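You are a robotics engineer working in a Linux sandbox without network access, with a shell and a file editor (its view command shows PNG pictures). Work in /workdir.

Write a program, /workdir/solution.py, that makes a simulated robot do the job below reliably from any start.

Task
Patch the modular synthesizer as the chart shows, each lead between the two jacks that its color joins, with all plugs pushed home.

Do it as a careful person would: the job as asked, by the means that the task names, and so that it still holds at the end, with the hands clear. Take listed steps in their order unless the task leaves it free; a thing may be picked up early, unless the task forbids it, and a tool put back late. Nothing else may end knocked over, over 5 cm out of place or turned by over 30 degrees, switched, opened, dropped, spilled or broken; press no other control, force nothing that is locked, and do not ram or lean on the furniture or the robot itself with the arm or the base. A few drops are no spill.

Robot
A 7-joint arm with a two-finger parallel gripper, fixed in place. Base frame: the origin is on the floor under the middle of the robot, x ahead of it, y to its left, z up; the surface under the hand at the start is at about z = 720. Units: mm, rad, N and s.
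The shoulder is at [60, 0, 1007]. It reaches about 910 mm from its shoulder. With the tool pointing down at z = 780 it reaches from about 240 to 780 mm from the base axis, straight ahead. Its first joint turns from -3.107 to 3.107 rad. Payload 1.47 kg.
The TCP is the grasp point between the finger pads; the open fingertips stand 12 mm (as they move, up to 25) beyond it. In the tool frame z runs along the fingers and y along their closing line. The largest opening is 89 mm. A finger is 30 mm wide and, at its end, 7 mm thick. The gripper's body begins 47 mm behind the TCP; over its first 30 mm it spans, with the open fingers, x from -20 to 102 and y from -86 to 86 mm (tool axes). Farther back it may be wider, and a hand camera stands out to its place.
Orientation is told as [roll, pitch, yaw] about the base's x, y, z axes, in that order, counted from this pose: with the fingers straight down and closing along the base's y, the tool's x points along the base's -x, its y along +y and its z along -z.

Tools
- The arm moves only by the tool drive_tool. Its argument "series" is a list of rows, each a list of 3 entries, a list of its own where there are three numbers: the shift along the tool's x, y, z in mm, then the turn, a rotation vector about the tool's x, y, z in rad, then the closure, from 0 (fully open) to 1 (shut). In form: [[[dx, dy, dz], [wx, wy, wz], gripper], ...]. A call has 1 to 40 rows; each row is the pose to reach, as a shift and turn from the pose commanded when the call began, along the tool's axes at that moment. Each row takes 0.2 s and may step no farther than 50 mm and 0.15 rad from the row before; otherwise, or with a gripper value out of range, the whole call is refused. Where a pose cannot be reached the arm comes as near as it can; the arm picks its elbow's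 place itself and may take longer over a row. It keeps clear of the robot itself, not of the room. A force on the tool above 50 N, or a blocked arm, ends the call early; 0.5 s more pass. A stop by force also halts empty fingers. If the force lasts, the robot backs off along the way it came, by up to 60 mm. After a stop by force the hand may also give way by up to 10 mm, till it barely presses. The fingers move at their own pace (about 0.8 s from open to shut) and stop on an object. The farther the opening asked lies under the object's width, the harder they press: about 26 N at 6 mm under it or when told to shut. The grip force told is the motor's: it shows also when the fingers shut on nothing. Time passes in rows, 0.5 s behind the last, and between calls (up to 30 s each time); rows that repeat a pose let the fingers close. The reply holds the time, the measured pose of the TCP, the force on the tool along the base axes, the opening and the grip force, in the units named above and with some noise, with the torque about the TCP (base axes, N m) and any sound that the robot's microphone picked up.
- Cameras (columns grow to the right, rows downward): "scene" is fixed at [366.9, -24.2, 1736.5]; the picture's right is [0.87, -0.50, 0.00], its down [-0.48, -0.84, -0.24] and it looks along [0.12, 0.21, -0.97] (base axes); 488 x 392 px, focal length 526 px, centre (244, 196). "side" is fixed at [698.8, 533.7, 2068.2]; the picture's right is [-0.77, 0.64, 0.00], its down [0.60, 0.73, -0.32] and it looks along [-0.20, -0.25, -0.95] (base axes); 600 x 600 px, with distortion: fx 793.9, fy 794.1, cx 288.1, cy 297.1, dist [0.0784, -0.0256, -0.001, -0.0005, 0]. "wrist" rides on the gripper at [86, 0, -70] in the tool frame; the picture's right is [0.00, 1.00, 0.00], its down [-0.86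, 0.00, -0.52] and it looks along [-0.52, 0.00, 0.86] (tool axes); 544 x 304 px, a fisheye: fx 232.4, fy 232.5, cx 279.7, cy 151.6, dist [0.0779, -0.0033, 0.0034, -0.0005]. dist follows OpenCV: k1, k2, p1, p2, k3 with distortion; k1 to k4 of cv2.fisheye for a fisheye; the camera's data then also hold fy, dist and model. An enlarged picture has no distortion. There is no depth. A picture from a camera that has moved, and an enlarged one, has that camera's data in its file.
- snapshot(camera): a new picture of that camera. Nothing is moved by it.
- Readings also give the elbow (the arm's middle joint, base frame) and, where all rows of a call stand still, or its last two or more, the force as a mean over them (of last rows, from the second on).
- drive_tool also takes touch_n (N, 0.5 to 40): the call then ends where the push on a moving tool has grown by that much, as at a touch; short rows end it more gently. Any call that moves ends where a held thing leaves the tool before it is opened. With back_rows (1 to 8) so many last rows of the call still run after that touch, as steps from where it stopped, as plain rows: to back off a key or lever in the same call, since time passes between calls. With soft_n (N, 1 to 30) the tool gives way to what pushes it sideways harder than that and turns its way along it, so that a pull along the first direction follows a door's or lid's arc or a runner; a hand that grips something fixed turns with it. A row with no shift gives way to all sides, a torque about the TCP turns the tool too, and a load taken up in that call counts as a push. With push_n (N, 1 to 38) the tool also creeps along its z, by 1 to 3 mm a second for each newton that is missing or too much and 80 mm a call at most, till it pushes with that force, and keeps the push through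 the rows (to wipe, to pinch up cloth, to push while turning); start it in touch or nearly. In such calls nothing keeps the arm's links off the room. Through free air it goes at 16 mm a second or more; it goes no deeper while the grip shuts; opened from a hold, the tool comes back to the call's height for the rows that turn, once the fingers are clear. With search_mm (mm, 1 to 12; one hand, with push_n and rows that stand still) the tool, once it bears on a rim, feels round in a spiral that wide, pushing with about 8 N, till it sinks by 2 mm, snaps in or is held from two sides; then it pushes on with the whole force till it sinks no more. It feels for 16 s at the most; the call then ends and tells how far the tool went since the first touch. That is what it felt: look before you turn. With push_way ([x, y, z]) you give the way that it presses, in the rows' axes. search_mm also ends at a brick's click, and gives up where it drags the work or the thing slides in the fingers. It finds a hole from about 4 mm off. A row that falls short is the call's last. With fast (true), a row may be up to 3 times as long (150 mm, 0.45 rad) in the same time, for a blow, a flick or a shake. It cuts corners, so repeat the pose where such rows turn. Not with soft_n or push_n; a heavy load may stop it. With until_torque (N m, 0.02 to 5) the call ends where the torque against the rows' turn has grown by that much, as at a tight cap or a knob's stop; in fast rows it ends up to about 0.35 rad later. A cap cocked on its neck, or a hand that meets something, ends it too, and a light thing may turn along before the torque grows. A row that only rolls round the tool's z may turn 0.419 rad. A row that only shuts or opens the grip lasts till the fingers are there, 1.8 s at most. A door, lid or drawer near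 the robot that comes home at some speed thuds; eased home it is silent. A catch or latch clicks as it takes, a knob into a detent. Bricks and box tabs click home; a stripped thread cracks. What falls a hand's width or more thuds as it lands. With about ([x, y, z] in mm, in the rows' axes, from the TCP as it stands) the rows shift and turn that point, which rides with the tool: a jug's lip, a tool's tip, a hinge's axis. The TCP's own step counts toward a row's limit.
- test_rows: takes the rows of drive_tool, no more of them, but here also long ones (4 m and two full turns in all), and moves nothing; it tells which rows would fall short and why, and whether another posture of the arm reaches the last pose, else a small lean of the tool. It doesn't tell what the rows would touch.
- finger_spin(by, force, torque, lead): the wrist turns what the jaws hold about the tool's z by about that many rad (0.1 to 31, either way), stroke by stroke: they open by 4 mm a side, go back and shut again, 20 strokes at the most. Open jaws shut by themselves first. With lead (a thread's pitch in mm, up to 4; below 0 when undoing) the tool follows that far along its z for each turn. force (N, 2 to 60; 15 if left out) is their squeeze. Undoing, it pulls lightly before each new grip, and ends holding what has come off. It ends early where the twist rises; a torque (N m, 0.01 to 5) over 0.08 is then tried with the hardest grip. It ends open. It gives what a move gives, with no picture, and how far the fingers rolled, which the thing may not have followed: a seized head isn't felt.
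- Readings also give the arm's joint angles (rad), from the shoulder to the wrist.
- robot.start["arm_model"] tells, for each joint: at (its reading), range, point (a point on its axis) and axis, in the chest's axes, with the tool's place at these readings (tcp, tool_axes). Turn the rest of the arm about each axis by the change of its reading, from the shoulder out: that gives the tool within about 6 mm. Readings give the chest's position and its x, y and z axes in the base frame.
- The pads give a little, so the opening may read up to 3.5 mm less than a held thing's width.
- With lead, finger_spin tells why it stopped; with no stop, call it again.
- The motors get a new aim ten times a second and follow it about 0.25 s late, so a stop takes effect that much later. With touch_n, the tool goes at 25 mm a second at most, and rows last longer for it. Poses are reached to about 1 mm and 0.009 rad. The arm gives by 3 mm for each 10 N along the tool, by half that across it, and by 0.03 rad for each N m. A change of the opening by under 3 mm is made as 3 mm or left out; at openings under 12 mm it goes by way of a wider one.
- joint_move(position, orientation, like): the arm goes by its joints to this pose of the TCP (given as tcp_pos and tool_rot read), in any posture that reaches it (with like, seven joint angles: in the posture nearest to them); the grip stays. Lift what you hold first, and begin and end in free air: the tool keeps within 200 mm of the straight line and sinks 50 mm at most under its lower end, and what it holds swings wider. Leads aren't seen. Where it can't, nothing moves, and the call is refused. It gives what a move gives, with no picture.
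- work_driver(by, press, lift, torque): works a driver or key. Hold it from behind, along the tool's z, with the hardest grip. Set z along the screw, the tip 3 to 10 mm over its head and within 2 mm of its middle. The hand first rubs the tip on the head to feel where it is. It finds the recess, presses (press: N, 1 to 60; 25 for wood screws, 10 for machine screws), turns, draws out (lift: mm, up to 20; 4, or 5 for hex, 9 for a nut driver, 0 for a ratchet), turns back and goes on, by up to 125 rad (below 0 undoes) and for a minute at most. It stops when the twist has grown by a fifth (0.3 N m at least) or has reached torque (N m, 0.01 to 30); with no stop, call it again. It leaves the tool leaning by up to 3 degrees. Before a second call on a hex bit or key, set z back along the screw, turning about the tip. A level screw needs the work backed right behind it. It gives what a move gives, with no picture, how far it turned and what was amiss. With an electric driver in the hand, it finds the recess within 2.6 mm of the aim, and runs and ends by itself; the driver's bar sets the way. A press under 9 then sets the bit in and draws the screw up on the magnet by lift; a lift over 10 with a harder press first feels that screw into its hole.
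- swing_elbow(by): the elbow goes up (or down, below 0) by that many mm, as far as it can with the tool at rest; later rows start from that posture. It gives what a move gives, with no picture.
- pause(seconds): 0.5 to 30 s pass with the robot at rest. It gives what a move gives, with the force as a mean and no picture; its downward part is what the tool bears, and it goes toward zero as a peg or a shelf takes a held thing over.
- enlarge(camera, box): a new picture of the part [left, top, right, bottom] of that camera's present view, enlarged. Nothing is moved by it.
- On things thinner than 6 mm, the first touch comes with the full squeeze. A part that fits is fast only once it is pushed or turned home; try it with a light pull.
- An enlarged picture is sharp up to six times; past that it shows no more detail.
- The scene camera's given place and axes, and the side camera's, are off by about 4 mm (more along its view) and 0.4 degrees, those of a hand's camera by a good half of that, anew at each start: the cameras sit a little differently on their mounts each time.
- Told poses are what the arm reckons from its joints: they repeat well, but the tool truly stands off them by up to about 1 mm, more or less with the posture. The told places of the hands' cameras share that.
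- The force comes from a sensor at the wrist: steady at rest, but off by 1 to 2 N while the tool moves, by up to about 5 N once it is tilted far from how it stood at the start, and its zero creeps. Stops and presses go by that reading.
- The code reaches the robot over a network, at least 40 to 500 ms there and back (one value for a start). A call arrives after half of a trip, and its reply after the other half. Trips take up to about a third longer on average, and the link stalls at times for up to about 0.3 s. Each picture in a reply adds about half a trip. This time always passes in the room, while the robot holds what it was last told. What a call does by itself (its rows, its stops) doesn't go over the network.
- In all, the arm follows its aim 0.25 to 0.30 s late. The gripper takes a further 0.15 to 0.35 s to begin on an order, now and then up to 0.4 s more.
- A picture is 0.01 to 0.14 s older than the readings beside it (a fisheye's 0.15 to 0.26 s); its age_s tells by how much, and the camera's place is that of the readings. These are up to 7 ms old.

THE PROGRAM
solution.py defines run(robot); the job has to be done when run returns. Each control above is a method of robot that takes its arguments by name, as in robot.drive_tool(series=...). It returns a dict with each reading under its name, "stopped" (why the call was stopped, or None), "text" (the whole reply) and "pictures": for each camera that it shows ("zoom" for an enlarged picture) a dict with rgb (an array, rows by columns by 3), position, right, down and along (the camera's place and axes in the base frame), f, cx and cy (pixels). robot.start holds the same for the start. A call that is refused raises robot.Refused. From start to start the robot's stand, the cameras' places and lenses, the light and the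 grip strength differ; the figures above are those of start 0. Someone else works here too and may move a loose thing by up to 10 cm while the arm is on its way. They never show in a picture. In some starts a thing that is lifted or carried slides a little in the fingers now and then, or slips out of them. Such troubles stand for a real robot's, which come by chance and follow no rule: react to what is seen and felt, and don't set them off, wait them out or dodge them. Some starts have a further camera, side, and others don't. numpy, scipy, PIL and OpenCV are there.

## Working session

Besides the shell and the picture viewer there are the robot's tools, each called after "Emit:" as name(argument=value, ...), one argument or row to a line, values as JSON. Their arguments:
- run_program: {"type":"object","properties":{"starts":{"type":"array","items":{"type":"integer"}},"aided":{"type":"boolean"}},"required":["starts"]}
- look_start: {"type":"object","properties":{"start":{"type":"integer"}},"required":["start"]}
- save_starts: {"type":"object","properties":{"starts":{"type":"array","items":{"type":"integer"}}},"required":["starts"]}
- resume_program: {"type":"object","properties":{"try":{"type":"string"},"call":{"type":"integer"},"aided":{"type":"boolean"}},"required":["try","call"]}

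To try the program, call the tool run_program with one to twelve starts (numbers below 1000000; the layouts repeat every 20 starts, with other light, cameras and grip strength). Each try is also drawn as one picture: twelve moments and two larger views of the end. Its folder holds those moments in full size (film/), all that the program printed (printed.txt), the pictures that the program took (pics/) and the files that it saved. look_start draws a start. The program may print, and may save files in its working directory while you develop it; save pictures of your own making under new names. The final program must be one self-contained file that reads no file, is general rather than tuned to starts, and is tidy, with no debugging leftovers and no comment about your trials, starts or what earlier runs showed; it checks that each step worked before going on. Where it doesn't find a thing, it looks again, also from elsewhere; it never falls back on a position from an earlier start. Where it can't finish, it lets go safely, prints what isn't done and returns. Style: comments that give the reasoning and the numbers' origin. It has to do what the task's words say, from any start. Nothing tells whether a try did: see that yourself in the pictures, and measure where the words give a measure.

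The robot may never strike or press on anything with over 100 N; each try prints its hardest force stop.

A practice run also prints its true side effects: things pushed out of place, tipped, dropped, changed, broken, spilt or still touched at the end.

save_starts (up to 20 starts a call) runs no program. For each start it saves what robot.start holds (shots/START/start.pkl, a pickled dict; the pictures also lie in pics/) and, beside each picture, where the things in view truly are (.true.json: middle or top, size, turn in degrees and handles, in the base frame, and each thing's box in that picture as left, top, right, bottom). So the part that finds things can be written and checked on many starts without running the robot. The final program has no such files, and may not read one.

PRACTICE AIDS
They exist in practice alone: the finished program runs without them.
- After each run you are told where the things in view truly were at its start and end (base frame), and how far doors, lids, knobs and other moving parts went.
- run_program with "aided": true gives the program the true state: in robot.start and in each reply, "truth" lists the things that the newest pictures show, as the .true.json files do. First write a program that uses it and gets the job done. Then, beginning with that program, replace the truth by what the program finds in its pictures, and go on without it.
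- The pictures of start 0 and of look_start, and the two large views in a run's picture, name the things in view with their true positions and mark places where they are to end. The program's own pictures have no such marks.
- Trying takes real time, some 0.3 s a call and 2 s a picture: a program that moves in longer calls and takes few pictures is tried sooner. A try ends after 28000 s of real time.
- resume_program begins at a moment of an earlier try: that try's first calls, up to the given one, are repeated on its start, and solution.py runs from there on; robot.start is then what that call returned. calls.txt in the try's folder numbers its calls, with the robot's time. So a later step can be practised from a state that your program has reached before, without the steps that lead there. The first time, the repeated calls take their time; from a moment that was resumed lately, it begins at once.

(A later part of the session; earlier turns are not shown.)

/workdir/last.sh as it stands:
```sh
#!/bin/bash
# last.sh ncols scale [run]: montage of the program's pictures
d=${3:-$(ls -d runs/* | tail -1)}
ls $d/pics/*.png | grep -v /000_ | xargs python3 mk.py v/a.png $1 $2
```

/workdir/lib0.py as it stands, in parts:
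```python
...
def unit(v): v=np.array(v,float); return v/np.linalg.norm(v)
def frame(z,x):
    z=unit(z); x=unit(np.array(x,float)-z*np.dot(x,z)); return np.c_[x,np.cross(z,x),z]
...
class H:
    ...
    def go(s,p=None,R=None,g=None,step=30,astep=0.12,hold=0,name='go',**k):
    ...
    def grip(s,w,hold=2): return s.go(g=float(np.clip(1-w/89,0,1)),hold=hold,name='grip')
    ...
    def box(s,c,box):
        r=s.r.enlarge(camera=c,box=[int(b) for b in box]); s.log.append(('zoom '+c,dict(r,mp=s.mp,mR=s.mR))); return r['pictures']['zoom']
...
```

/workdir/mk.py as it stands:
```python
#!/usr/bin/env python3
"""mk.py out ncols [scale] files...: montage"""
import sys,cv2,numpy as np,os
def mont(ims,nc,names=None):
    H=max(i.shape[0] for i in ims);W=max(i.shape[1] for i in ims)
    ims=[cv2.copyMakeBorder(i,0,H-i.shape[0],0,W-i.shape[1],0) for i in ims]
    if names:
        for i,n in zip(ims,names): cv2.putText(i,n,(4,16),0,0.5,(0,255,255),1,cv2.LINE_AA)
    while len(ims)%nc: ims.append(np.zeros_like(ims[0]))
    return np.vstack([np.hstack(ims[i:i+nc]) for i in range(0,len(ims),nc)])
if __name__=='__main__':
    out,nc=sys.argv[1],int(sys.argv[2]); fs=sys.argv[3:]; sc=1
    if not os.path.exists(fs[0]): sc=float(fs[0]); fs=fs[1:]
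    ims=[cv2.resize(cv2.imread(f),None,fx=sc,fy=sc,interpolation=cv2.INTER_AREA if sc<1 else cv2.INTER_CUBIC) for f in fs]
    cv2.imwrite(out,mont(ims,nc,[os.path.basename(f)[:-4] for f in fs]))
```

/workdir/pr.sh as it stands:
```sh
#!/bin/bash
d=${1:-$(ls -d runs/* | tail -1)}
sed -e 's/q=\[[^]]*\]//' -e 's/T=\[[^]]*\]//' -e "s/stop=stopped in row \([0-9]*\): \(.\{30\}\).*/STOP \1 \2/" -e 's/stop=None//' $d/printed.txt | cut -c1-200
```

Emit:
resume_program(
  try="008_start6",
  call=29,
)

```text
start 6: the program ran to its end; ended at 85 s after 32 calls; force stops 0; side effects: none; picture: runs/011_start6/film.png
truly, at the start (base frame, mm): red patch lead middle [268.0, 522.0, 732.0]; red patch plug middle [155.0, 441.0, 737.0], turned -45.0 degrees; red patch plug middle [186.0, 409.0, 737.0], turned -45.0 degrees; yellow patch lead middle [734.0, 55.0, 732.0]; yellow patch plug middle [621.0, -26.0, 737.0], turned -45.0 degrees; yellow patch plug middle [653.0, -58.0, 737.0], turned -45.0 degrees; green patch lead middle [335.0, 455.0, 732.0]; green patch plug middle [222.0, 374.0, 737.0], turned -45.0 degrees; green patch plug middle [254.0, 342.0, 737.0], turned -45.0 degrees; blue patch lead middle [667.0, 122.0, 732.0]; blue patch plug middle [554.0, 41.0, 737.0], turned -45.0 degrees; blue patch plug middle [586.0, 10.0, 737.0], turned -45.0 degrees; white patch lead middle [415.0, 156.0, 732.0]; white patch plug middle [302.0, 237.0, 737.0], turned -145.0 degrees; white patch plug middle [334.0, 269.0, 737.0], turned 62.0 degrees; modular synthesizer case middle [488.0, 276.0, 759.0], turned -45.0 degrees
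truly, at the end (base frame, mm): red patch lead middle [268.0, 522.0, 732.0]; red patch plug middle [155.0, 441.0, 737.0], turned -45.0 degrees; red patch plug middle [186.0, 409.0, 737.0], turned -45.0 degrees; yellow patch lead middle [734.0, 55.0, 732.0]; yellow patch plug middle [621.0, -26.0, 737.0], turned -45.0 degrees; yellow patch plug middle [653.0, -58.0, 737.0], turned -45.0 degrees; green patch lead middle [335.0, 455.0, 732.0]; green patch plug middle [222.0, 374.0, 737.0], turned -45.0 degrees; green patch plug middle [254.0, 342.0, 737.0], turned -45.0 degrees; blue patch lead middle [667.0, 122.0, 732.0]; blue patch plug middle [554.0, 41.0, 737.0], turned -45.0 degrees; blue patch plug middle [586.0, 9.0, 737.0], turned -45.0 degrees; white patch lead middle [509.0, 177.0, 775.0]; white patch plug middle [579.0, 202.0, 796.0], turned 9.0 degrees; white patch plug middle [347.0, 280.0, 737.0], turned -123.0 degrees; modular synthesizer case middle [488.0, 276.0, 759.0], turned -45.0 degrees
-2.368] stop=None {'mean force': [-1.31, -1.89, 15.12]}
[19] push 22: t=68.4 p=[580.1, 203.0, 835.0] rot=[0.002, -0.007, 0.176] F=[-1.6, -2.2, 15.9] T=[-0.05, 0.08, 0.01] w=13.9 gf=16.5 q=[-0.586, 0.913, 1.229, 1.784, -0.946, 1.166, -2.368] stop=None {'mean force': [-1.6, -2.18, 15.7]}
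[20] push 24: t=69.8 p=[580.3, 203.1, 832.6] rot=[0.002, -0.007, 0.176] F=[-1.4, -2.2, 16.0] T=[-0.08, 0.08, 0.01] w=13.9 gf=16.4 q=[-0.585, 0.915, 1.223, 1.784, -0.949, 1.162, -2.367] stop=None {'mean force': [-1.6, -2.19, 15.95]}
[21] push 26: t=71.3 p=[580.6, 203.4, 831.7] rot=[0.0, -0.007, 0.175] F=[-1.3, -2.9, 16.5] T=[-0.09, 0.03, 0.01] w=13.9 gf=16.5 q=[-0.583, 0.916, 1.222, 1.785, -0.951, 1.161, -2.365] stop=None {'mean force': [-1.2, -2.87, 16.42]}
[22] push 28: t=72.8 p=[580.5, 203.4, 829.8] rot=[0.0, -0.007, 0.175] F=[-1.3, -2.8, 16.9] T=[-0.13, 0.04, 0.01] w=13.9 gf=17.0 q=[-0.581, 0.918, 1.218, 1.785, -0.953, 1.157, -2.363] stop=None {'mean force': [-1.28, -2.92, 16.73]}
[23] push 30: t=74.2 p=[580.5, 203.3, 827.8] rot=[0.002, -0.009, 0.175] F=[0.0, -1.7, 16.2] T=[-0.06, 0.02, 0.01] w=13.9 gf=16.6 q=[-0.581, 0.92, 1.215, 1.789, -0.956, 1.15, -2.361] stop=None {'mean force': [-0.52, -2.06, 16.48]}
[24] push 32: t=75.6 p=[580.8, 203.4, 826.2] rot=[0.002, -0.009, 0.175] F=[-0.2, -1.5, 16.8] T=[-0.08, 0.01, 0.01] w=13.9 gf=17.0 q=[-0.579, 0.922, 1.213, 1.789, -0.958, 1.148, -2.361] stop=None {'mean force': [-0.49, -1.88, 16.81]}
[25] push 34: t=77.1 p=[580.9, 203.1, 824.8] rot=[0.002, -0.009, 0.175] F=[-0.1, -1.6, 17.4] T=[-0.06, 0.04, 0.02] w=13.9 gf=16.9 q=[-0.578, 0.923, 1.21, 1.789, -0.962, 1.145, -2.36] stop=None {'mean force': [-0.31, -1.58, 17.51]}
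[26] push 36: t=78.6 p=[581.0, 203.3, 822.6] rot=[0.002, -0.009, 0.175] F=[-0.4, -1.3, 17.4] T=[-0.06, 0.04, 0.01] w=13.9 gf=16.3 q=[-0.576, 0.927, 1.206, 1.789, -0.963, 1.143, -2.36] stop=None {'mean force': [-0.27, -1.19, 17.08]}
[28] go: t=80.3 p=[581.0, 203.2, 822.6] rot=[0.002, -0.003, 0.175] F=[2.2, 0.9, 1.0] T=[0.09, -0.13, 0.01] w=13.9 gf=16.5 q=[-0.574, 0.925, 1.204, 1.785, -0.956, 1.147, -2.365] stop=None {}
[29] grip: t=82.4 p=[580.5, 203.6, 821.6] rot=[0.002, 0.009, 0.175] F=[0.4, -0.1, 0.2] T=[0.03, 0.06, 0.0] w=22.0 gf=0.1 q=[-0.565, 0.93, 1.201, 1.775, -0.949, 1.159, -2.368] stop=None {'mean force': [0.73, 0.06, 0.54]}
[30] go: t=83.9 p=[580.5, 203.0, 872.2] rot=[0.002, 0.005, 0.176] F=[0.0, 0.0, 0.1] T=[0.0, 0.0, 0.01] w=22.0 gf=0.1 q=[-0.599, 0.86, 1.272, 1.745, -0.871, 1.234, -2.409] stop=None {}
```

```bash
cd /workdir; ./last.sh 4 0.7; ./pr.sh | cut -c1-110
```

```text
[1] go: t=42.8 p=[559.4, 199.0, 824.0] rot=[0.0, -0.529, 0.176] F=[1.2, 1.6, 2.7]  w=13.9 gf=28.4   {}
[2] grip: t=44.4 p=[558.7, 198.7, 823.3] rot=[0.002, -0.529, 0.176] F=[-0.4, 0.0, -0.1]  w=23.5 gf=0.1   {'mea
[578.71918887 202.38940951 780.        ]
[3] go: t=46.4 p=[578.4, 202.1, 847.0] rot=[0.0, 0.007, 0.176] F=[0.0, -0.4, 0.2]  w=23.5 gf=0.1   {}
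[6] grip: t=49.2 p=[578.8, 202.6, 849.3] rot=[0.0, 0.003, 0.176] F=[0.0, -0.1, 3.2]  w=8.4 gf=27.8   {'mean fo
[8] grip: t=51.1 p=[578.4, 202.5, 849.2] rot=[0.002, 0.002, 0.178] F=[0.0, -0.2, 3.0]  w=8.4 gf=5.9   {'mean f
[9] push 2: t=53.2 p=[578.4, 203.3, 847.3] rot=[0.005, 0.004, 0.176] F=[0.4, 0.0, 5.9]  w=16.5 gf=5.4   {'mean
[10] push 4: t=55.1 p=[578.1, 202.2, 843.4] rot=[0.0, 0.002, 0.175] F=[0.6, 0.0, 0.5]  w=13.9 gf=16.8   {'mean
[11] push 6: t=56.6 p=[578.2, 202.4, 843.4] rot=[0.0, 0.002, 0.175] F=[-0.7, -1.0, 3.5]  w=13.9 gf=16.5   {'me
[12] push 8: t=58.1 p=[578.4, 202.7, 843.4] rot=[0.0, 0.0, 0.175] F=[-1.8, -1.9, 6.9]  w=13.9 gf=16.2   {'mean
[13] push 10: t=59.5 p=[578.7, 203.1, 843.4] rot=[0.0, -0.002, 0.176] F=[-2.4, -2.1, 10.3]  w=13.9 gf=16.5   {
[14] push 12: t=61.0 p=[578.8, 203.1, 843.2] rot=[0.0, -0.002, 0.176] F=[-3.7, -2.9, 13.6]  w=13.9 gf=16.4   {
[15] push 14: t=62.5 p=[579.0, 202.9, 842.4] rot=[0.0, -0.003, 0.176] F=[-4.2, -3.6, 16.3]  w=13.9 gf=15.8   {
[16] push 16: t=64.0 p=[579.9, 203.2, 839.3] rot=[0.002, -0.003, 0.176] F=[-2.2, -2.0, 13.2]  w=13.9 gf=16.9  
[17] push 18: t=65.4 p=[580.0, 202.8, 837.9] rot=[0.002, -0.005, 0.176] F=[-1.2, -1.6, 14.1]  w=13.9 gf=16.8  
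[18] push 20: t=66.9 p=[580.0, 203.2, 836.2] rot=[0.002, -0.007, 0.176] F=[-1.3, -2.0, 15.2]  w=13.9 gf=16.3  
[19] push 22: t=68.4 p=[580.1, 203.0, 835.0] rot=[0.002, -0.007, 0.176] F=[-1.6, -2.2, 15.9]  w=13.9 gf=16.5  
[20] push 24: t=69.8 p=[580.3, 203.1, 832.6] rot=[0.002, -0.007, 0.176] F=[-1.4, -2.2, 16.0]  w=13.9 gf=16.4  
[21] push 26: t=71.3 p=[580.6, 203.4, 831.7] rot=[0.0, -0.007, 0.175] F=[-1.3, -2.9, 16.5]  w=13.9 gf=16.5   {
[22] push 28: t=72.8 p=[580.5, 203.4, 829.8] rot=[0.0, -0.007, 0.175] F=[-1.3, -2.8, 16.9]  w=13.9 gf=17.0   {
[23] push 30: t=74.2 p=[580.5, 203.3, 827.8] rot=[0.002, -0.009, 0.175] F=[0.0, -1.7, 16.2]  w=13.9 gf=16.6   
[24] push 32: t=75.6 p=[580.8, 203.4, 826.2] rot=[0.002, -0.009, 0.175] F=[-0.2, -1.5, 16.8]  w=13.9 gf=17.0  
[25] push 34: t=77.1 p=[580.9, 203.1, 824.8] rot=[0.002, -0.009, 0.175] F=[-0.1, -1.6, 17.4]  w=13.9 gf=16.9  
[26] push 36: t=78.6 p=[581.0, 203.3, 822.6] rot=[0.002, -0.009, 0.175] F=[-0.4, -1.3, 17.4]  w=13.9 gf=16.3  
[28] go: t=80.3 p=[581.0, 203.2, 822.6] rot=[0.002, -0.003, 0.175] F=[2.2, 0.9, 1.0]  w=13.9 gf=16.5   {}
[29] grip: t=82.4 p=[580.5, 203.6, 821.6] rot=[0.002, 0.009, 0.175] F=[0.4, -0.1, 0.2]  w=22.0 gf=0.1   {'mean
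[30] go: t=83.9 p=[580.5, 203.0, 872.2] rot=[0.002, 0.005, 0.176] F=[0.0, 0.0, 0.1]  w=22.0 gf=0.1   {}
```

View /workdir/v/a.png

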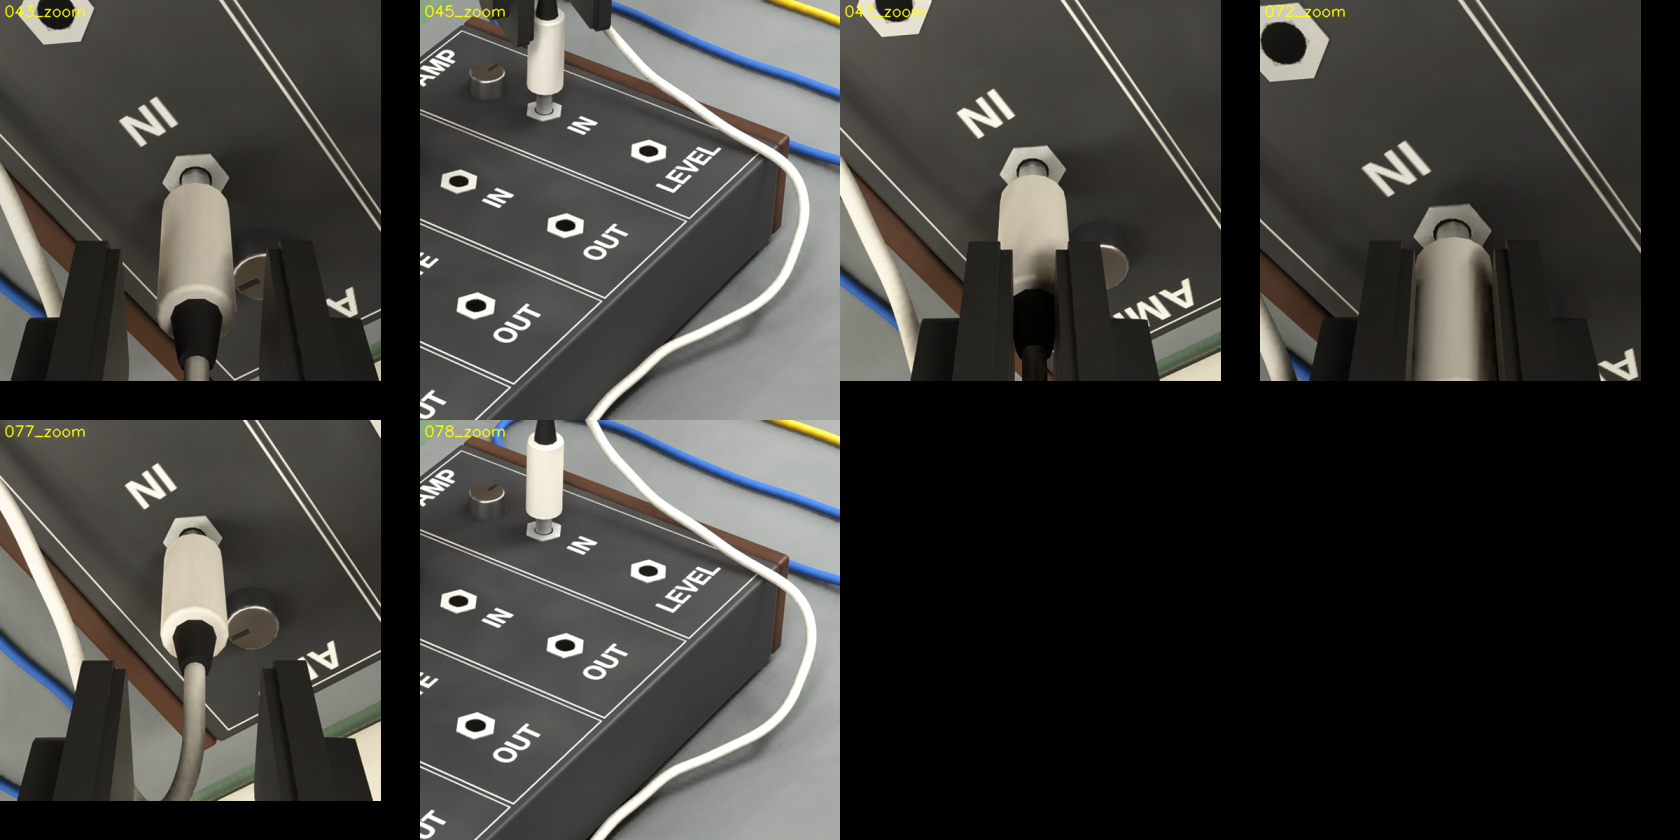

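```bash
cd /workdir && ls && cat lib0.py && cat e1.py && cat kin.py && cat last.sh pr.sh mk.py
```

```text
e1.py
kin.py
last.sh
lib0.py
m1.py
m2.py
m3.py
mk.py
mont.py
pics
pr.sh
reach.py
runs
shots
solution.py
start0
tr.py
v
import numpy as np, pickle, time
from scipy.spatial.transform import Rotation as Rot
R0=np.diag([-1.,1,-1]); Z=np.array([0,0,1.])
def rv(v): return Rot.from_rotvec(v).as_matrix()
def rot_of(r): return Rot.from_euler('xyz',r['tool_rot']).as_matrix()@R0
def rpy(R): return Rot.from_matrix(R@R0).as_euler('xyz').tolist()
def unit(v): v=np.array(v,float); return v/np.linalg.norm(v)
def frame(z,x):
    z=unit(z); x=unit(np.array(x,float)-z*np.dot(x,z)); return np.c_[x,np.cross(z,x),z]
def proj(c,P):
    import cv2
    q=(np.atleast_2d(P)-c['position'])@np.c_[c['right'],c['down'],c['along']]
    K=np.array([[c['f'],0,c['cx']],[0,c.get('fy',c['f']),c['cy']],[0,0,1]])
    if c.get('model')=='fisheye': return cv2.fisheye.projectPoints(q[None],np.zeros(3),np.zeros(3),K,np.array(c['dist']))[0][0]
    return cv2.projectPoints(q,np.zeros(3),np.zeros(3),K,np.array(c.get('dist',np.zeros(5)),float))[0][:,0]
class H:
    def __init__(s,robot):
        s.r=robot; s.log=[]; s.st=robot.start; s.cams=dict(robot.start.get('pictures',{})); s.upd(robot.start); s.p=s.mp.copy(); s.R=s.mR.copy(); s.g=1-s.last['grip_width']/89
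        s.g=float(np.clip(s.g,0,1))
    def upd(s,r):
        s.last=r; s.mp=np.array(r['tcp_pos']); s.mR=rot_of(r)
    def show(s,n,r):
        s.log.append((n,r))
        print(f"[{len(s.log)}] {n}: t={r['t']} p={r['tcp_pos']} rot={r['tool_rot']} F={r['wrist_force']} T={r['ft_torque']} w={r['grip_width']} gf={r['gripper_force']} q={r['joint angles']} stop={r['stopped']}",
          {k:v for k,v in r.items() if k not in ('t','tcp_pos','tool_rot','wrist_force','ft_torque','grip_width','gripper_force','joint angles','stopped','text','pictures','elbow','chest position','chest axes','truth',"joints allow a turn about the tool's z of")})
    def jm(s,p,R,like=None):
        k={} if like is None else dict(like=list(like))
        r=s.r.joint_move(position=np.array(p,float).tolist(),orientation=rpy(R),**k); s.upd(r); s.p=np.array(p,float); s.R=R; s.show('jm',r); return r
    def go(s,p=None,R=None,g=None,step=30,astep=0.12,hold=0,name='go',**k):
        p=s.p if p is None else np.array(p,float); R=s.R if R is None else R
        if g is not None: s.g=g
        d=s.R.T@(p-s.p); w=Rot.from_matrix(s.R.T@R).as_rotvec()
        n=max(1,int(np.ceil(np.linalg.norm(d)/step)),int(np.ceil(np.linalg.norm(w)/astep)))
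        n=min(n,40-hold)
        rows=[[(d*f).tolist(),(w*f).tolist(),s.g] for f in list(np.arange(1,n+1)/n)+[1]*hold]
        r=s.r.drive_tool(series=rows,**k); s.upd(r)
        if r['stopped'] or 'push_n' in k: s.p=s.mp.copy(); s.R=s.mR.copy()
        else: s.p=p; s.R=R
        s.show(name,r); return r
    def grip(s,w,hold=2): return s.go(g=float(np.clip(1-w/89,0,1)),hold=hold,name='grip')
    def snap(s,c):
        r=s.r.snapshot(camera=c); s.log.append(('snap '+c,dict(r,mp=s.mp,mR=s.mR))); s.cams[c]=r['pictures'][c]; return r['pictures'][c]
    def box(s,c,box):
        r=s.r.enlarge(camera=c,box=[int(b) for b in box]); s.log.append(('zoom '+c,dict(r,mp=s.mp,mR=s.mR))); return r['pictures']['zoom']
    def zoom(s,c,P,rad):
        cam=s.cams[c]; h,w=cam['rgb'].shape[:2]; u=proj(cam,P)[0]; r=cam['f']*rad/np.linalg.norm(P-cam['position'])
        return s.box(c,[max(0,u[0]-r),max(0,u[1]-r*h/w),min(w,u[0]+r),min(h,u[1]+r*h/w)])
    def save(s): pickle.dump(s.log,open('log.pkl','wb'))
a_=np.radians(-45); X=np.array([np.cos(a_),np.sin(a_),0]);Y=np.array([-np.sin(a_),np.cos(a_),0])
def run(robot):
    h=H(robot)
    try: body(h)
    finally: h.save()
def body(h):
    h.g=1.0
    C=np.array([488,276,0.]); J=C+116.4*X+12*Y+780*Z
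    h.go(h.p+3*Z,hold=1)
    h.grip(24)
    d=unit(h.R[:,0]*[1,1,0]); R=frame(-Z,d)
    tip=np.array([13.6,0,63.6]); J=h.mp+h.mR@tip; J[2]=780; print(J)
    h.go(J+(32+10+25+4)*Z,R,hold=1)
    h.box('wrist',[220,100,340,220]); h.box('side',[280,220,380,320])
    h.grip(0)
    h.box('wrist',[220,100,340,220])
    h.grip(10)
    for k in range(18):
        h.go(h.p-2*Z,hold=2,name=f'push {2*k+2}')
        if h.last['wrist_force'][2]>38 or h.last['stopped']: break
    h.box('wrist',[220,100,340,220])
    h.go(h.mp+3*Z,hold=1)
    h.grip(22)
    h.go(h.p+50*Z,hold=1)
    h.box('wrist',[220,100,340,220]); h.box('side',[280,220,380,320])
import numpy as np,pickle
from scipy.spatial.transform import Rotation as Rot
R0=np.diag([-1.,1,-1])
def rv(v): return Rot.from_rotvec(v).as_matrix()
class Arm:
    def __init__(s,st):
        m=st['arm_model']; s.q0=np.array(m['at']); s.lim=np.array(m['range'])
        c=np.array(st['chest position']); s.P=np.array(m['point'])+c; s.A=np.array(m['axis']); s.A/=np.linalg.norm(s.A,axis=1)[:,None]
        s.p=np.array(m['tcp'])+c; s.R=Rot.from_matrix(np.array(m['tool_axes']).T).as_matrix()
    def fk(s,q):
        R=np.eye(3);t=np.zeros(3);P=[];A=[]
        Ms=Rot.from_rotvec(s.A*(q-s.q0)[:,None]).as_matrix()
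        for i in range(7):
            P.append(R@s.P[i]+t);A.append(R@s.A[i])
            t=R@(s.P[i]-Ms[i]@s.P[i])+t; R=R@Ms[i]
        return R@s.p+t,R@s.R,np.array(P),np.array(A)
    def ik(s,p,R,q,n=100):
        q=np.array(q,float)
        for k in range(n):
            a,B,P,A=s.fk(q)
            e=np.r_[(p-a)/300,Rot.from_matrix(R@B.T).as_rotvec()]
            if np.linalg.norm(e)<1e-3: return q,True
            J=np.vstack([np.cross(A,a-P).T/300,A.T])
            d=J.T@np.linalg.solve(J@J.T+0.003*np.eye(6),e)
            d*=min(1,0.3/np.abs(d).max())
            q=np.clip(q+d,s.lim[:,0]+.03,s.lim[:,1]-.03)
        return q,False
if __name__=='__main__':
    st=pickle.load(open('shots/0/start.pkl','rb')); A=Arm(st)
    p,R,P,Ax=A.fk(np.zeros(7)); print(np.round(p,1),np.round(R,3),np.round(P,1),np.round(Ax,3),sep='\n')
    for q in ([0.202, 0.363, -0.134, 1.99, 0.065, 0.796, 2.384],[-0.89, 0.389, 1.508, 2.215, -0.48, 0.958, -3.025]): print(A.fk(np.array(q))[0])
#!/bin/bash
# last.sh ncols scale [run]: montage of the program's pictures
d=${3:-$(ls -d runs/* | tail -1)}
ls $d/pics/*.png | grep -v /000_ | xargs python3 mk.py v/a.png $1 $2
#!/bin/bash
d=${1:-$(ls -d runs/* | tail -1)}
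sed -e 's/q=\[[^]]*\]//' -e 's/T=\[[^]]*\]//' -e "s/stop=stopped in row \([0-9]*\): \(.\{30\}\).*/STOP \1 \2/" -e 's/stop=None//' $d/printed.txt | cut -c1-200
#!/usr/bin/env python3
"""mk.py out ncols [scale] files...: montage"""
import sys,cv2,numpy as np,os
def mont(ims,nc,names=None):
    H=max(i.shape[0] for i in ims);W=max(i.shape[1] for i in ims)
    ims=[cv2.copyMakeBorder(i,0,H-i.shape[0],0,W-i.shape[1],0) for i in ims]
    if names:
        for i,n in zip(ims,names): cv2.putText(i,n,(4,16),0,0.5,(0,255,255),1,cv2.LINE_AA)
    while len(ims)%nc: ims.append(np.zeros_like(ims[0]))
    return np.vstack([np.hstack(ims[i:i+nc]) for i in range(0,len(ims),nc)])
if __name__=='__main__':
    out,nc=sys.argv[1],int(sys.argv[2]); fs=sys.argv[3:]; sc=1
    if not os.path.exists(fs[0]): sc=float(fs[0]); fs=fs[1:]
    ims=[cv2.resize(cv2.imread(f),None,fx=sc,fy=sc,interpolation=cv2.INTER_AREA if sc<1 else cv2.INTER_CUBIC) for f in fs]
    cv2.imwrite(out,mont(ims,nc,[os.path.basename(f)[:-4] for f in fs]))
```

View /workdir/start0/pics/000_scene.png

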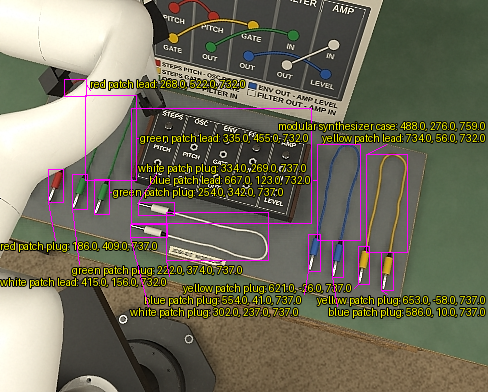

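View /workdir/start0/pics/000_wrist.png

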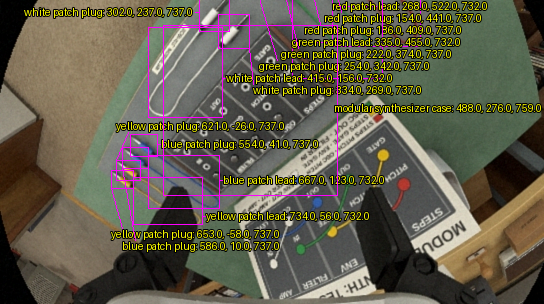

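View /workdir/start0/pics/000_side.png

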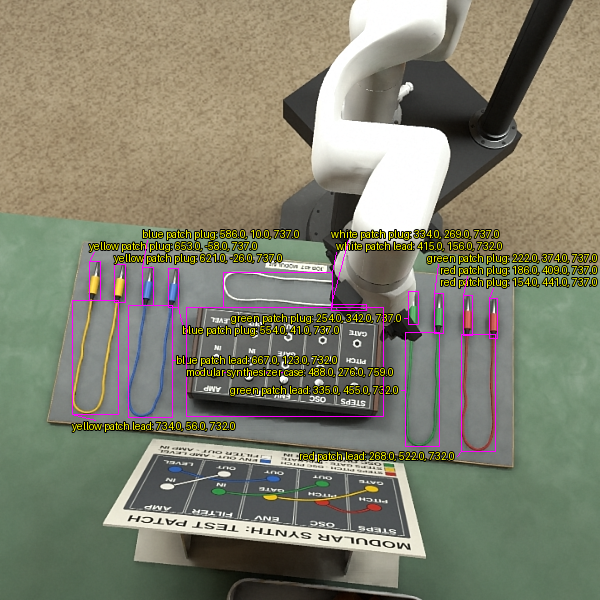

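```bash
cd /workdir && cat > e1.py <<'EOF'
def body(h):
    h.g=1.0
    C=np.array([488,276,0.]); J=C+116.4*X+12*Y+780*Z
    h.go(h.p+3*Z,hold=1)
    h.grip(24)
    d=unit(h.R[:,0]*[1,1,0]); R=frame(-Z,d)
    tip=np.array([13.6,0,63.6]); J=h.mp+h.mR@tip; J[2]=780; print(J)
    h.go(J+(32+10+25+4)*Z,R,hold=1)
    h.box('wrist',[220,100,340,220]); h.box('side',[280,220,380,320])
    h.grip(0)
    h.box('wrist',[220,100,340,220])
    for k in range(18):
        h.go(h.p-2*Z,hold=2,name=f'push {2*k+2}')
        if h.last['wrist_force'][2]>38 or h.last['stopped']: break
    h.box('wrist',[220,100,340,220])
    h.go(h.mp+3*Z,hold=1)
    h.grip(22)
    h.go(h.p+50*Z,hold=1)
    h.box('wrist',[220,100,340,220]); h.box('side',[280,220,380,320])
EOF
cat lib0.py e1.py > solution.py
```

```text
(no output)
```

Emit:
resume_program(
  try="008_start6",
  call=29,
)

```text
start 6: the program ran to its end; ended at 72 s after 24 calls; force stops 0; side effects: none; picture: runs/012_start6/film.png
truly, at the start (base frame, mm): red patch lead middle [268.0, 522.0, 732.0]; red patch plug middle [155.0, 441.0, 737.0], turned -45.0 degrees; red patch plug middle [186.0, 409.0, 737.0], turned -45.0 degrees; yellow patch lead middle [734.0, 55.0, 732.0]; yellow patch plug middle [621.0, -26.0, 737.0], turned -45.0 degrees; yellow patch plug middle [653.0, -58.0, 737.0], turned -45.0 degrees; green patch lead middle [335.0, 455.0, 732.0]; green patch plug middle [222.0, 374.0, 737.0], turned -45.0 degrees; green patch plug middle [254.0, 342.0, 737.0], turned -45.0 degrees; blue patch lead middle [667.0, 122.0, 732.0]; blue patch plug middle [554.0, 41.0, 737.0], turned -45.0 degrees; blue patch plug middle [586.0, 10.0, 737.0], turned -45.0 degrees; white patch lead middle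 [415.0, 156.0, 732.0]; white patch plug middle [302.0, 237.0, 737.0], turned -145.0 degrees; white patch plug middle [334.0, 269.0, 737.0], turned 62.0 degrees; modular synthesizer case middle [488.0, 276.0, 759.0], turned -45.0 degrees
truly, at the end (base frame, mm): red patch lead middle [268.0, 522.0, 732.0]; red patch plug middle [155.0, 441.0, 737.0], turned -45.0 degrees; red patch plug middle [186.0, 409.0, 737.0], turned -45.0 degrees; yellow patch lead middle [734.0, 55.0, 732.0]; yellow patch plug middle [621.0, -26.0, 737.0], turned -45.0 degrees; yellow patch plug middle [653.0, -58.0, 737.0], turned -45.0 degrees; green patch lead middle [335.0, 455.0, 732.0]; green patch plug middle [222.0, 374.0, 737.0], turned -45.0 degrees; green patch plug middle [254.0, 342.0, 737.0], turned -45.0 degrees; blue patch lead middle [667.0, 122.0, 732.0]; blue patch plug middle [554.0, 41.0, 737.0], turned -45.0 degrees; blue patch plug middle [586.0, 9.0, 737.0], turned -45.0 degrees; white patch lead middle [510.0, 178.0, 775.0]; white patch plug middle [579.0, 203.0, 797.0], turned 11.0 degrees; white patch plug middle [347.0, 281.0, 737.0], turned -123.0 degrees; modular synthesizer case middle [488.0, 276.0, 759.0], turned -45.0 degrees
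89] stop=None {'mean force': [-3.79, -2.53, 13.41]}
[11] push 8: t=55.6 p=[579.2, 203.1, 849.0] rot=[-0.001, 0.0, 0.176] F=[-3.9, -3.9, 16.9] T=[-0.08, 0.1, 0.0] w=8.4 gf=27.9 q=[-0.585, 0.881, 1.236, 1.772, -0.906, 1.187, -2.388] stop=None {'mean force': [-3.98, -3.9, 16.86]}
[12] push 10: t=57.0 p=[579.4, 203.5, 848.9] rot=[-0.001, 0.0, 0.176] F=[-5.2, -4.9, 20.4] T=[-0.11, 0.14, 0.0] w=8.4 gf=28.1 q=[-0.583, 0.881, 1.234, 1.77, -0.906, 1.187, -2.386] stop=None {'mean force': [-5.27, -4.92, 20.3]}
[13] push 12: t=58.6 p=[579.4, 203.5, 848.5] rot=[-0.001, -0.004, 0.176] F=[-4.9, -4.8, 22.1] T=[-0.1, 0.08, 0.0] w=8.4 gf=27.8 q=[-0.592, 0.894, 1.246, 1.773, -0.923, 1.192, -2.379] stop=None {'mean force': [-4.99, -4.76, 22.06]}
[14] push 14: t=60.0 p=[579.4, 203.5, 848.4] rot=[-0.001, -0.004, 0.176] F=[-5.9, -5.6, 24.8] T=[-0.1, 0.12, 0.0] w=8.4 gf=27.5 q=[-0.592, 0.894, 1.246, 1.773, -0.923, 1.192, -2.379] stop=None {'mean force': [-5.99, -5.61, 24.76]}
[15] push 16: t=61.5 p=[579.5, 203.5, 848.4] rot=[-0.001, -0.004, 0.176] F=[-7.5, -6.8, 28.5] T=[-0.12, 0.12, 0.0] w=8.4 gf=27.9 q=[-0.59, 0.894, 1.246, 1.773, -0.923, 1.192, -2.377] stop=None {'mean force': [-7.5, -6.77, 28.47]}
[16] push 18: t=62.9 p=[579.5, 203.6, 848.4] rot=[-0.001, -0.006, 0.176] F=[-8.8, -7.7, 32.1] T=[-0.17, 0.16, -0.01] w=8.4 gf=28.2 q=[-0.59, 0.894, 1.246, 1.773, -0.923, 1.19, -2.377] stop=None {'mean force': [-8.83, -7.8, 32.03]}
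[17] push 20: t=64.4 p=[579.7, 203.4, 848.3] rot=[-0.003, -0.006, 0.176] F=[-10.1, -8.7, 35.5] T=[-0.19, 0.19, -0.01] w=8.4 gf=28.4 q=[-0.588, 0.894, 1.244, 1.772, -0.925, 1.19, -2.377] stop=None {'mean force': [-10.07, -8.78, 35.45]}
[18] push 22: t=65.8 p=[579.8, 203.5, 848.2] rot=[-0.003, -0.006, 0.176] F=[-11.6, -9.9, 39.2] T=[-0.21, 0.23, -0.01] w=8.4 gf=28.2 q=[-0.588, 0.894, 1.243, 1.772, -0.925, 1.19, -2.377] stop=None {'mean force': [-11.62, -9.9, 39.25]}
[20] go: t=67.5 p=[579.5, 203.3, 848.2] rot=[-0.002, 0.005, 0.176] F=[-0.4, -0.3, 2.5] T=[-0.02, 0.02, 0.01] w=8.4 gf=27.7 q=[-0.585, 0.892, 1.241, 1.766, -0.911, 1.197, -2.386] stop=None {}
[21] grip: t=69.4 p=[579.6, 203.3, 847.1] rot=[-0.002, 0.005, 0.176] F=[0.1, 0.0, 0.3] T=[0.01, 0.02, 0.01] w=22.0 gf=0.0 q=[-0.585, 0.894, 1.239, 1.766, -0.913, 1.196, -2.386] stop=None {'mean force': [-0.06, -0.17, 0.93]}
[22] go: t=70.9 p=[579.5, 203.7, 897.3] rot=[-0.002, 0.005, 0.176] F=[0.0, -0.1, 0.1] T=[0.0, 0.01, 0.01] w=22.0 gf=0.0 q=[-0.606, 0.829, 1.304, 1.719, -0.836, 1.279, -2.424] stop=None {}
```

```bash
cd /workdir && ./pr.sh; ./last.sh 3 0.8; cat runs/012_start6/calls.txt | cut -c1-200 | head -40
```

```text
[1] go: t=42.8 p=[559.4, 199.0, 824.0] rot=[0.0, -0.529, 0.176] F=[1.2, 1.6, 2.7]  w=13.9 gf=28.4   {}
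[2] grip: t=44.4 p=[558.7, 198.7, 823.3] rot=[0.002, -0.529, 0.176] F=[-0.4, 0.0, -0.1]  w=23.5 gf=0.1   {'mean force': [-0.23, 0.15, 0.69]}
[578.71918887 202.38940951 780.        ]
[3] go: t=46.4 p=[578.4, 202.1, 847.0] rot=[0.0, 0.007, 0.176] F=[0.0, -0.4, 0.2]  w=23.5 gf=0.1   {}
[6] grip: t=49.4 p=[578.8, 202.6, 849.3] rot=[0.0, 0.003, 0.176] F=[0.0, 0.0, 3.2]  w=8.4 gf=27.8   {'mean force': [-0.02, -0.14, 2.3]}
[8] push 2: t=51.2 p=[578.9, 202.7, 849.3] rot=[0.0, 0.003, 0.176] F=[-1.1, -0.5, 6.3]  w=8.4 gf=28.0   {'mean force': [-0.99, -0.58, 6.34]}
[9] push 4: t=52.7 p=[579.0, 202.9, 849.2] rot=[0.0, 0.003, 0.176] F=[-2.4, -1.4, 9.8]  w=8.4 gf=27.6   {'mean force': [-2.41, -1.44, 9.85]}
[10] push 6: t=54.2 p=[579.1, 203.0, 849.1] rot=[0.0, 0.002, 0.176] F=[-3.8, -2.6, 13.4]  w=8.4 gf=27.5   {'mean force': [-3.79, -2.53, 13.41]}
[11] push 8: t=55.6 p=[579.2, 203.1, 849.0] rot=[-0.001, 0.0, 0.176] F=[-3.9, -3.9, 16.9]  w=8.4 gf=27.9   {'mean force': [-3.98, -3.9, 16.86]}
[12] push 10: t=57.0 p=[579.4, 203.5, 848.9] rot=[-0.001, 0.0, 0.176] F=[-5.2, -4.9, 20.4]  w=8.4 gf=28.1   {'mean force': [-5.27, -4.92, 20.3]}
[13] push 12: t=58.6 p=[579.4, 203.5, 848.5] rot=[-0.001, -0.004, 0.176] F=[-4.9, -4.8, 22.1]  w=8.4 gf=27.8   {'mean force': [-4.99, -4.76, 22.06]}
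[14] push 14: t=60.0 p=[579.4, 203.5, 848.4] rot=[-0.001, -0.004, 0.176] F=[-5.9, -5.6, 24.8]  w=8.4 gf=27.5   {'mean force': [-5.99, -5.61, 24.76]}
[15] push 16: t=61.5 p=[579.5, 203.5, 848.4] rot=[-0.001, -0.004, 0.176] F=[-7.5, -6.8, 28.5]  w=8.4 gf=27.9   {'mean force': [-7.5, -6.77, 28.47]}
[16] push 18: t=62.9 p=[579.5, 203.6, 848.4] rot=[-0.001, -0.006, 0.176] F=[-8.8, -7.7, 32.1]  w=8.4 gf=28.2   {'mean force': [-8.83, -7.8, 32.03]}
[17] push 20: t=64.4 p=[579.7, 203.4, 848.3] rot=[-0.003, -0.006, 0.176] F=[-10.1, -8.7, 35.5]  w=8.4 gf=28.4   {'mean force': [-10.07, -8.78, 35.45]}
[18] push 22: t=65.8 p=[579.8, 203.5, 848.2] rot=[-0.003, -0.006, 0.176] F=[-11.6, -9.9, 39.2]  w=8.4 gf=28.2   {'mean force': [-11.62, -9.9, 39.25]}
[20] go: t=67.5 p=[579.5, 203.3, 848.2] rot=[-0.002, 0.005, 0.176] F=[-0.4, -0.3, 2.5]  w=8.4 gf=27.7   {}
[21] grip: t=69.4 p=[579.6, 203.3, 847.1] rot=[-0.002, 0.005, 0.176] F=[0.1, 0.0, 0.3]  w=22.0 gf=0.0   {'mean force': [-0.06, -0.17, 0.93]}
[22] go: t=70.9 p=[579.5, 203.7, 897.3] rot=[-0.002, 0.005, 0.176] F=[0.0, -0.1, 0.1]  w=22.0 gf=0.0   {}
1 2.1 s drive_tool
2 5.7 s joint_move
3 6.0 s enlarge
4 7.4 s drive_tool
5 9.0 s drive_tool
6 9.3 s enlarge
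7 11.5 s drive_tool
8 11.8 s enlarge
9 13.6 s drive_tool
10 17.7 s drive_tool
11 18.0 s enlarge
12 18.5 s enlarge
13 20.3 s drive_tool
14 20.6 s enlarge
15 21.1 s enlarge
16 22.6 s drive_tool
17 24.1 s drive_tool
18 25.5 s drive_tool
19 27.0 s drive_tool
20 28.5 s drive_tool
21 30.0 s drive_tool
22 31.4 s drive_tool
23 32.9 s drive_tool
24 34.3 s drive_tool
25 35.7 s drive_tool
26 37.2 s drive_tool
27 38.7 s drive_tool
28 40.1 s drive_tool
29 41.5 s drive_tool
30 42.8 s drive_tool
31 44.4 s drive_tool
32 46.4 s drive_tool
33 46.7 s enlarge
34 47.2 s enlarge
35 49.4 s drive_tool
36 49.7 s enlarge
37 51.2 s drive_tool
38 52.7 s drive_tool
39 54.2 s drive_tool
40 55.6 s drive_tool
```

View /workdir/v/a.png

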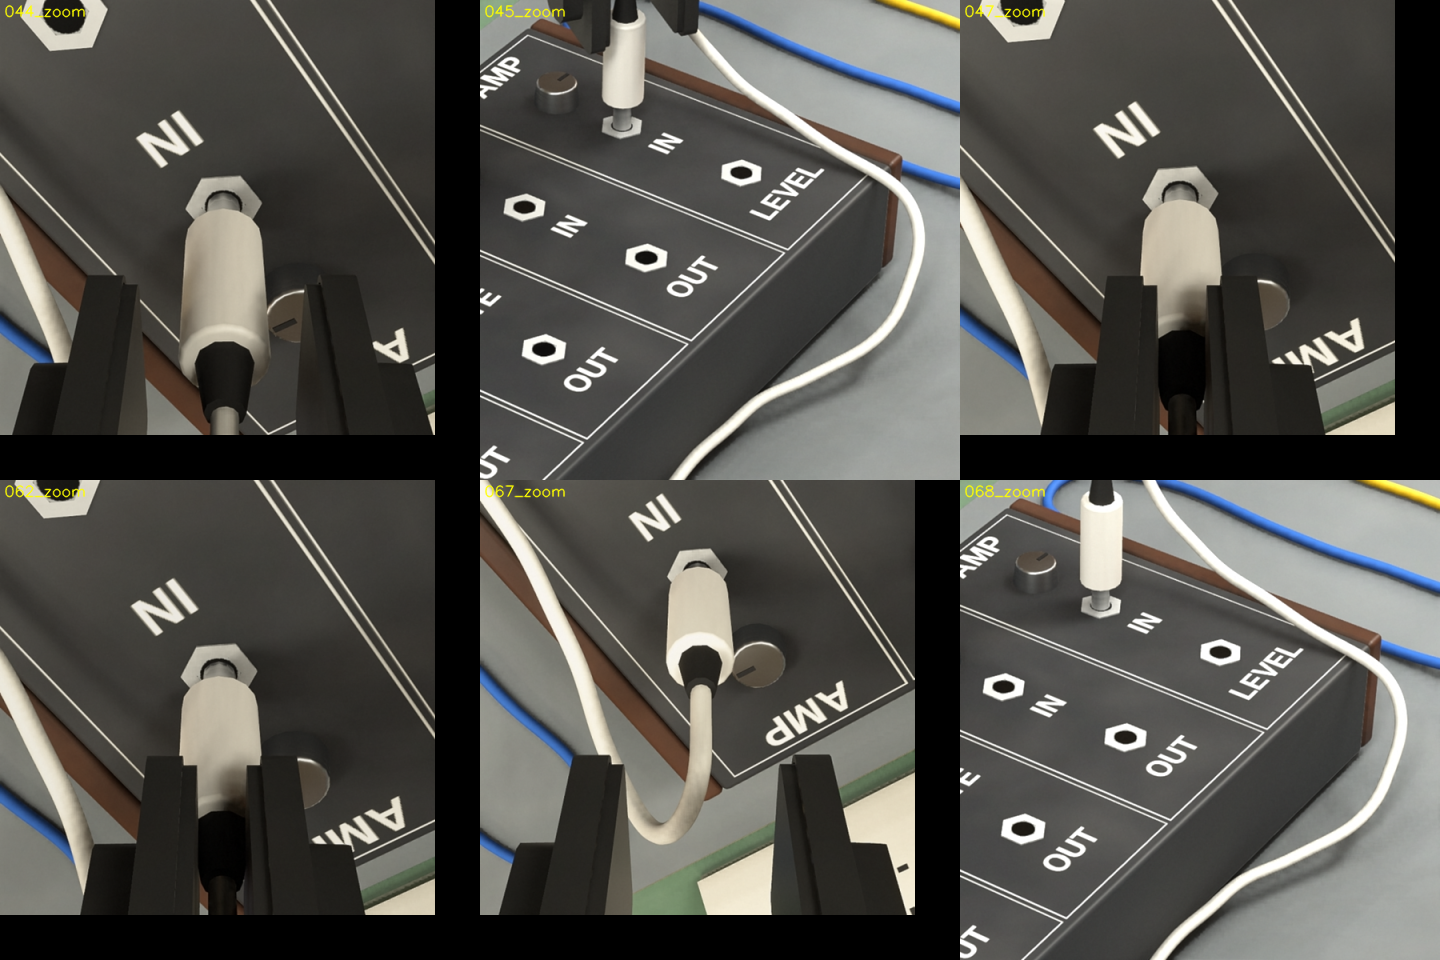

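```bash
cd /workdir && cat > e1.py <<'EOF'
def body(h):
    h.g=1.0
    for k in range(3):
        h.go(hold=14,push_n=[20,28,35][k],soft_n=1,name='push')
        print(h.last['text'])
    h.box('wrist',[220,100,340,220])
    h.go(h.mp+3*Z,hold=1)
    h.grip(22)
    h.go(h.p+50*Z,hold=1)
    h.box('wrist',[220,100,340,220]); h.box('side',[280,220,380,320])
EOF
cat lib0.py e1.py > solution.py
```

```text
(no output)
```

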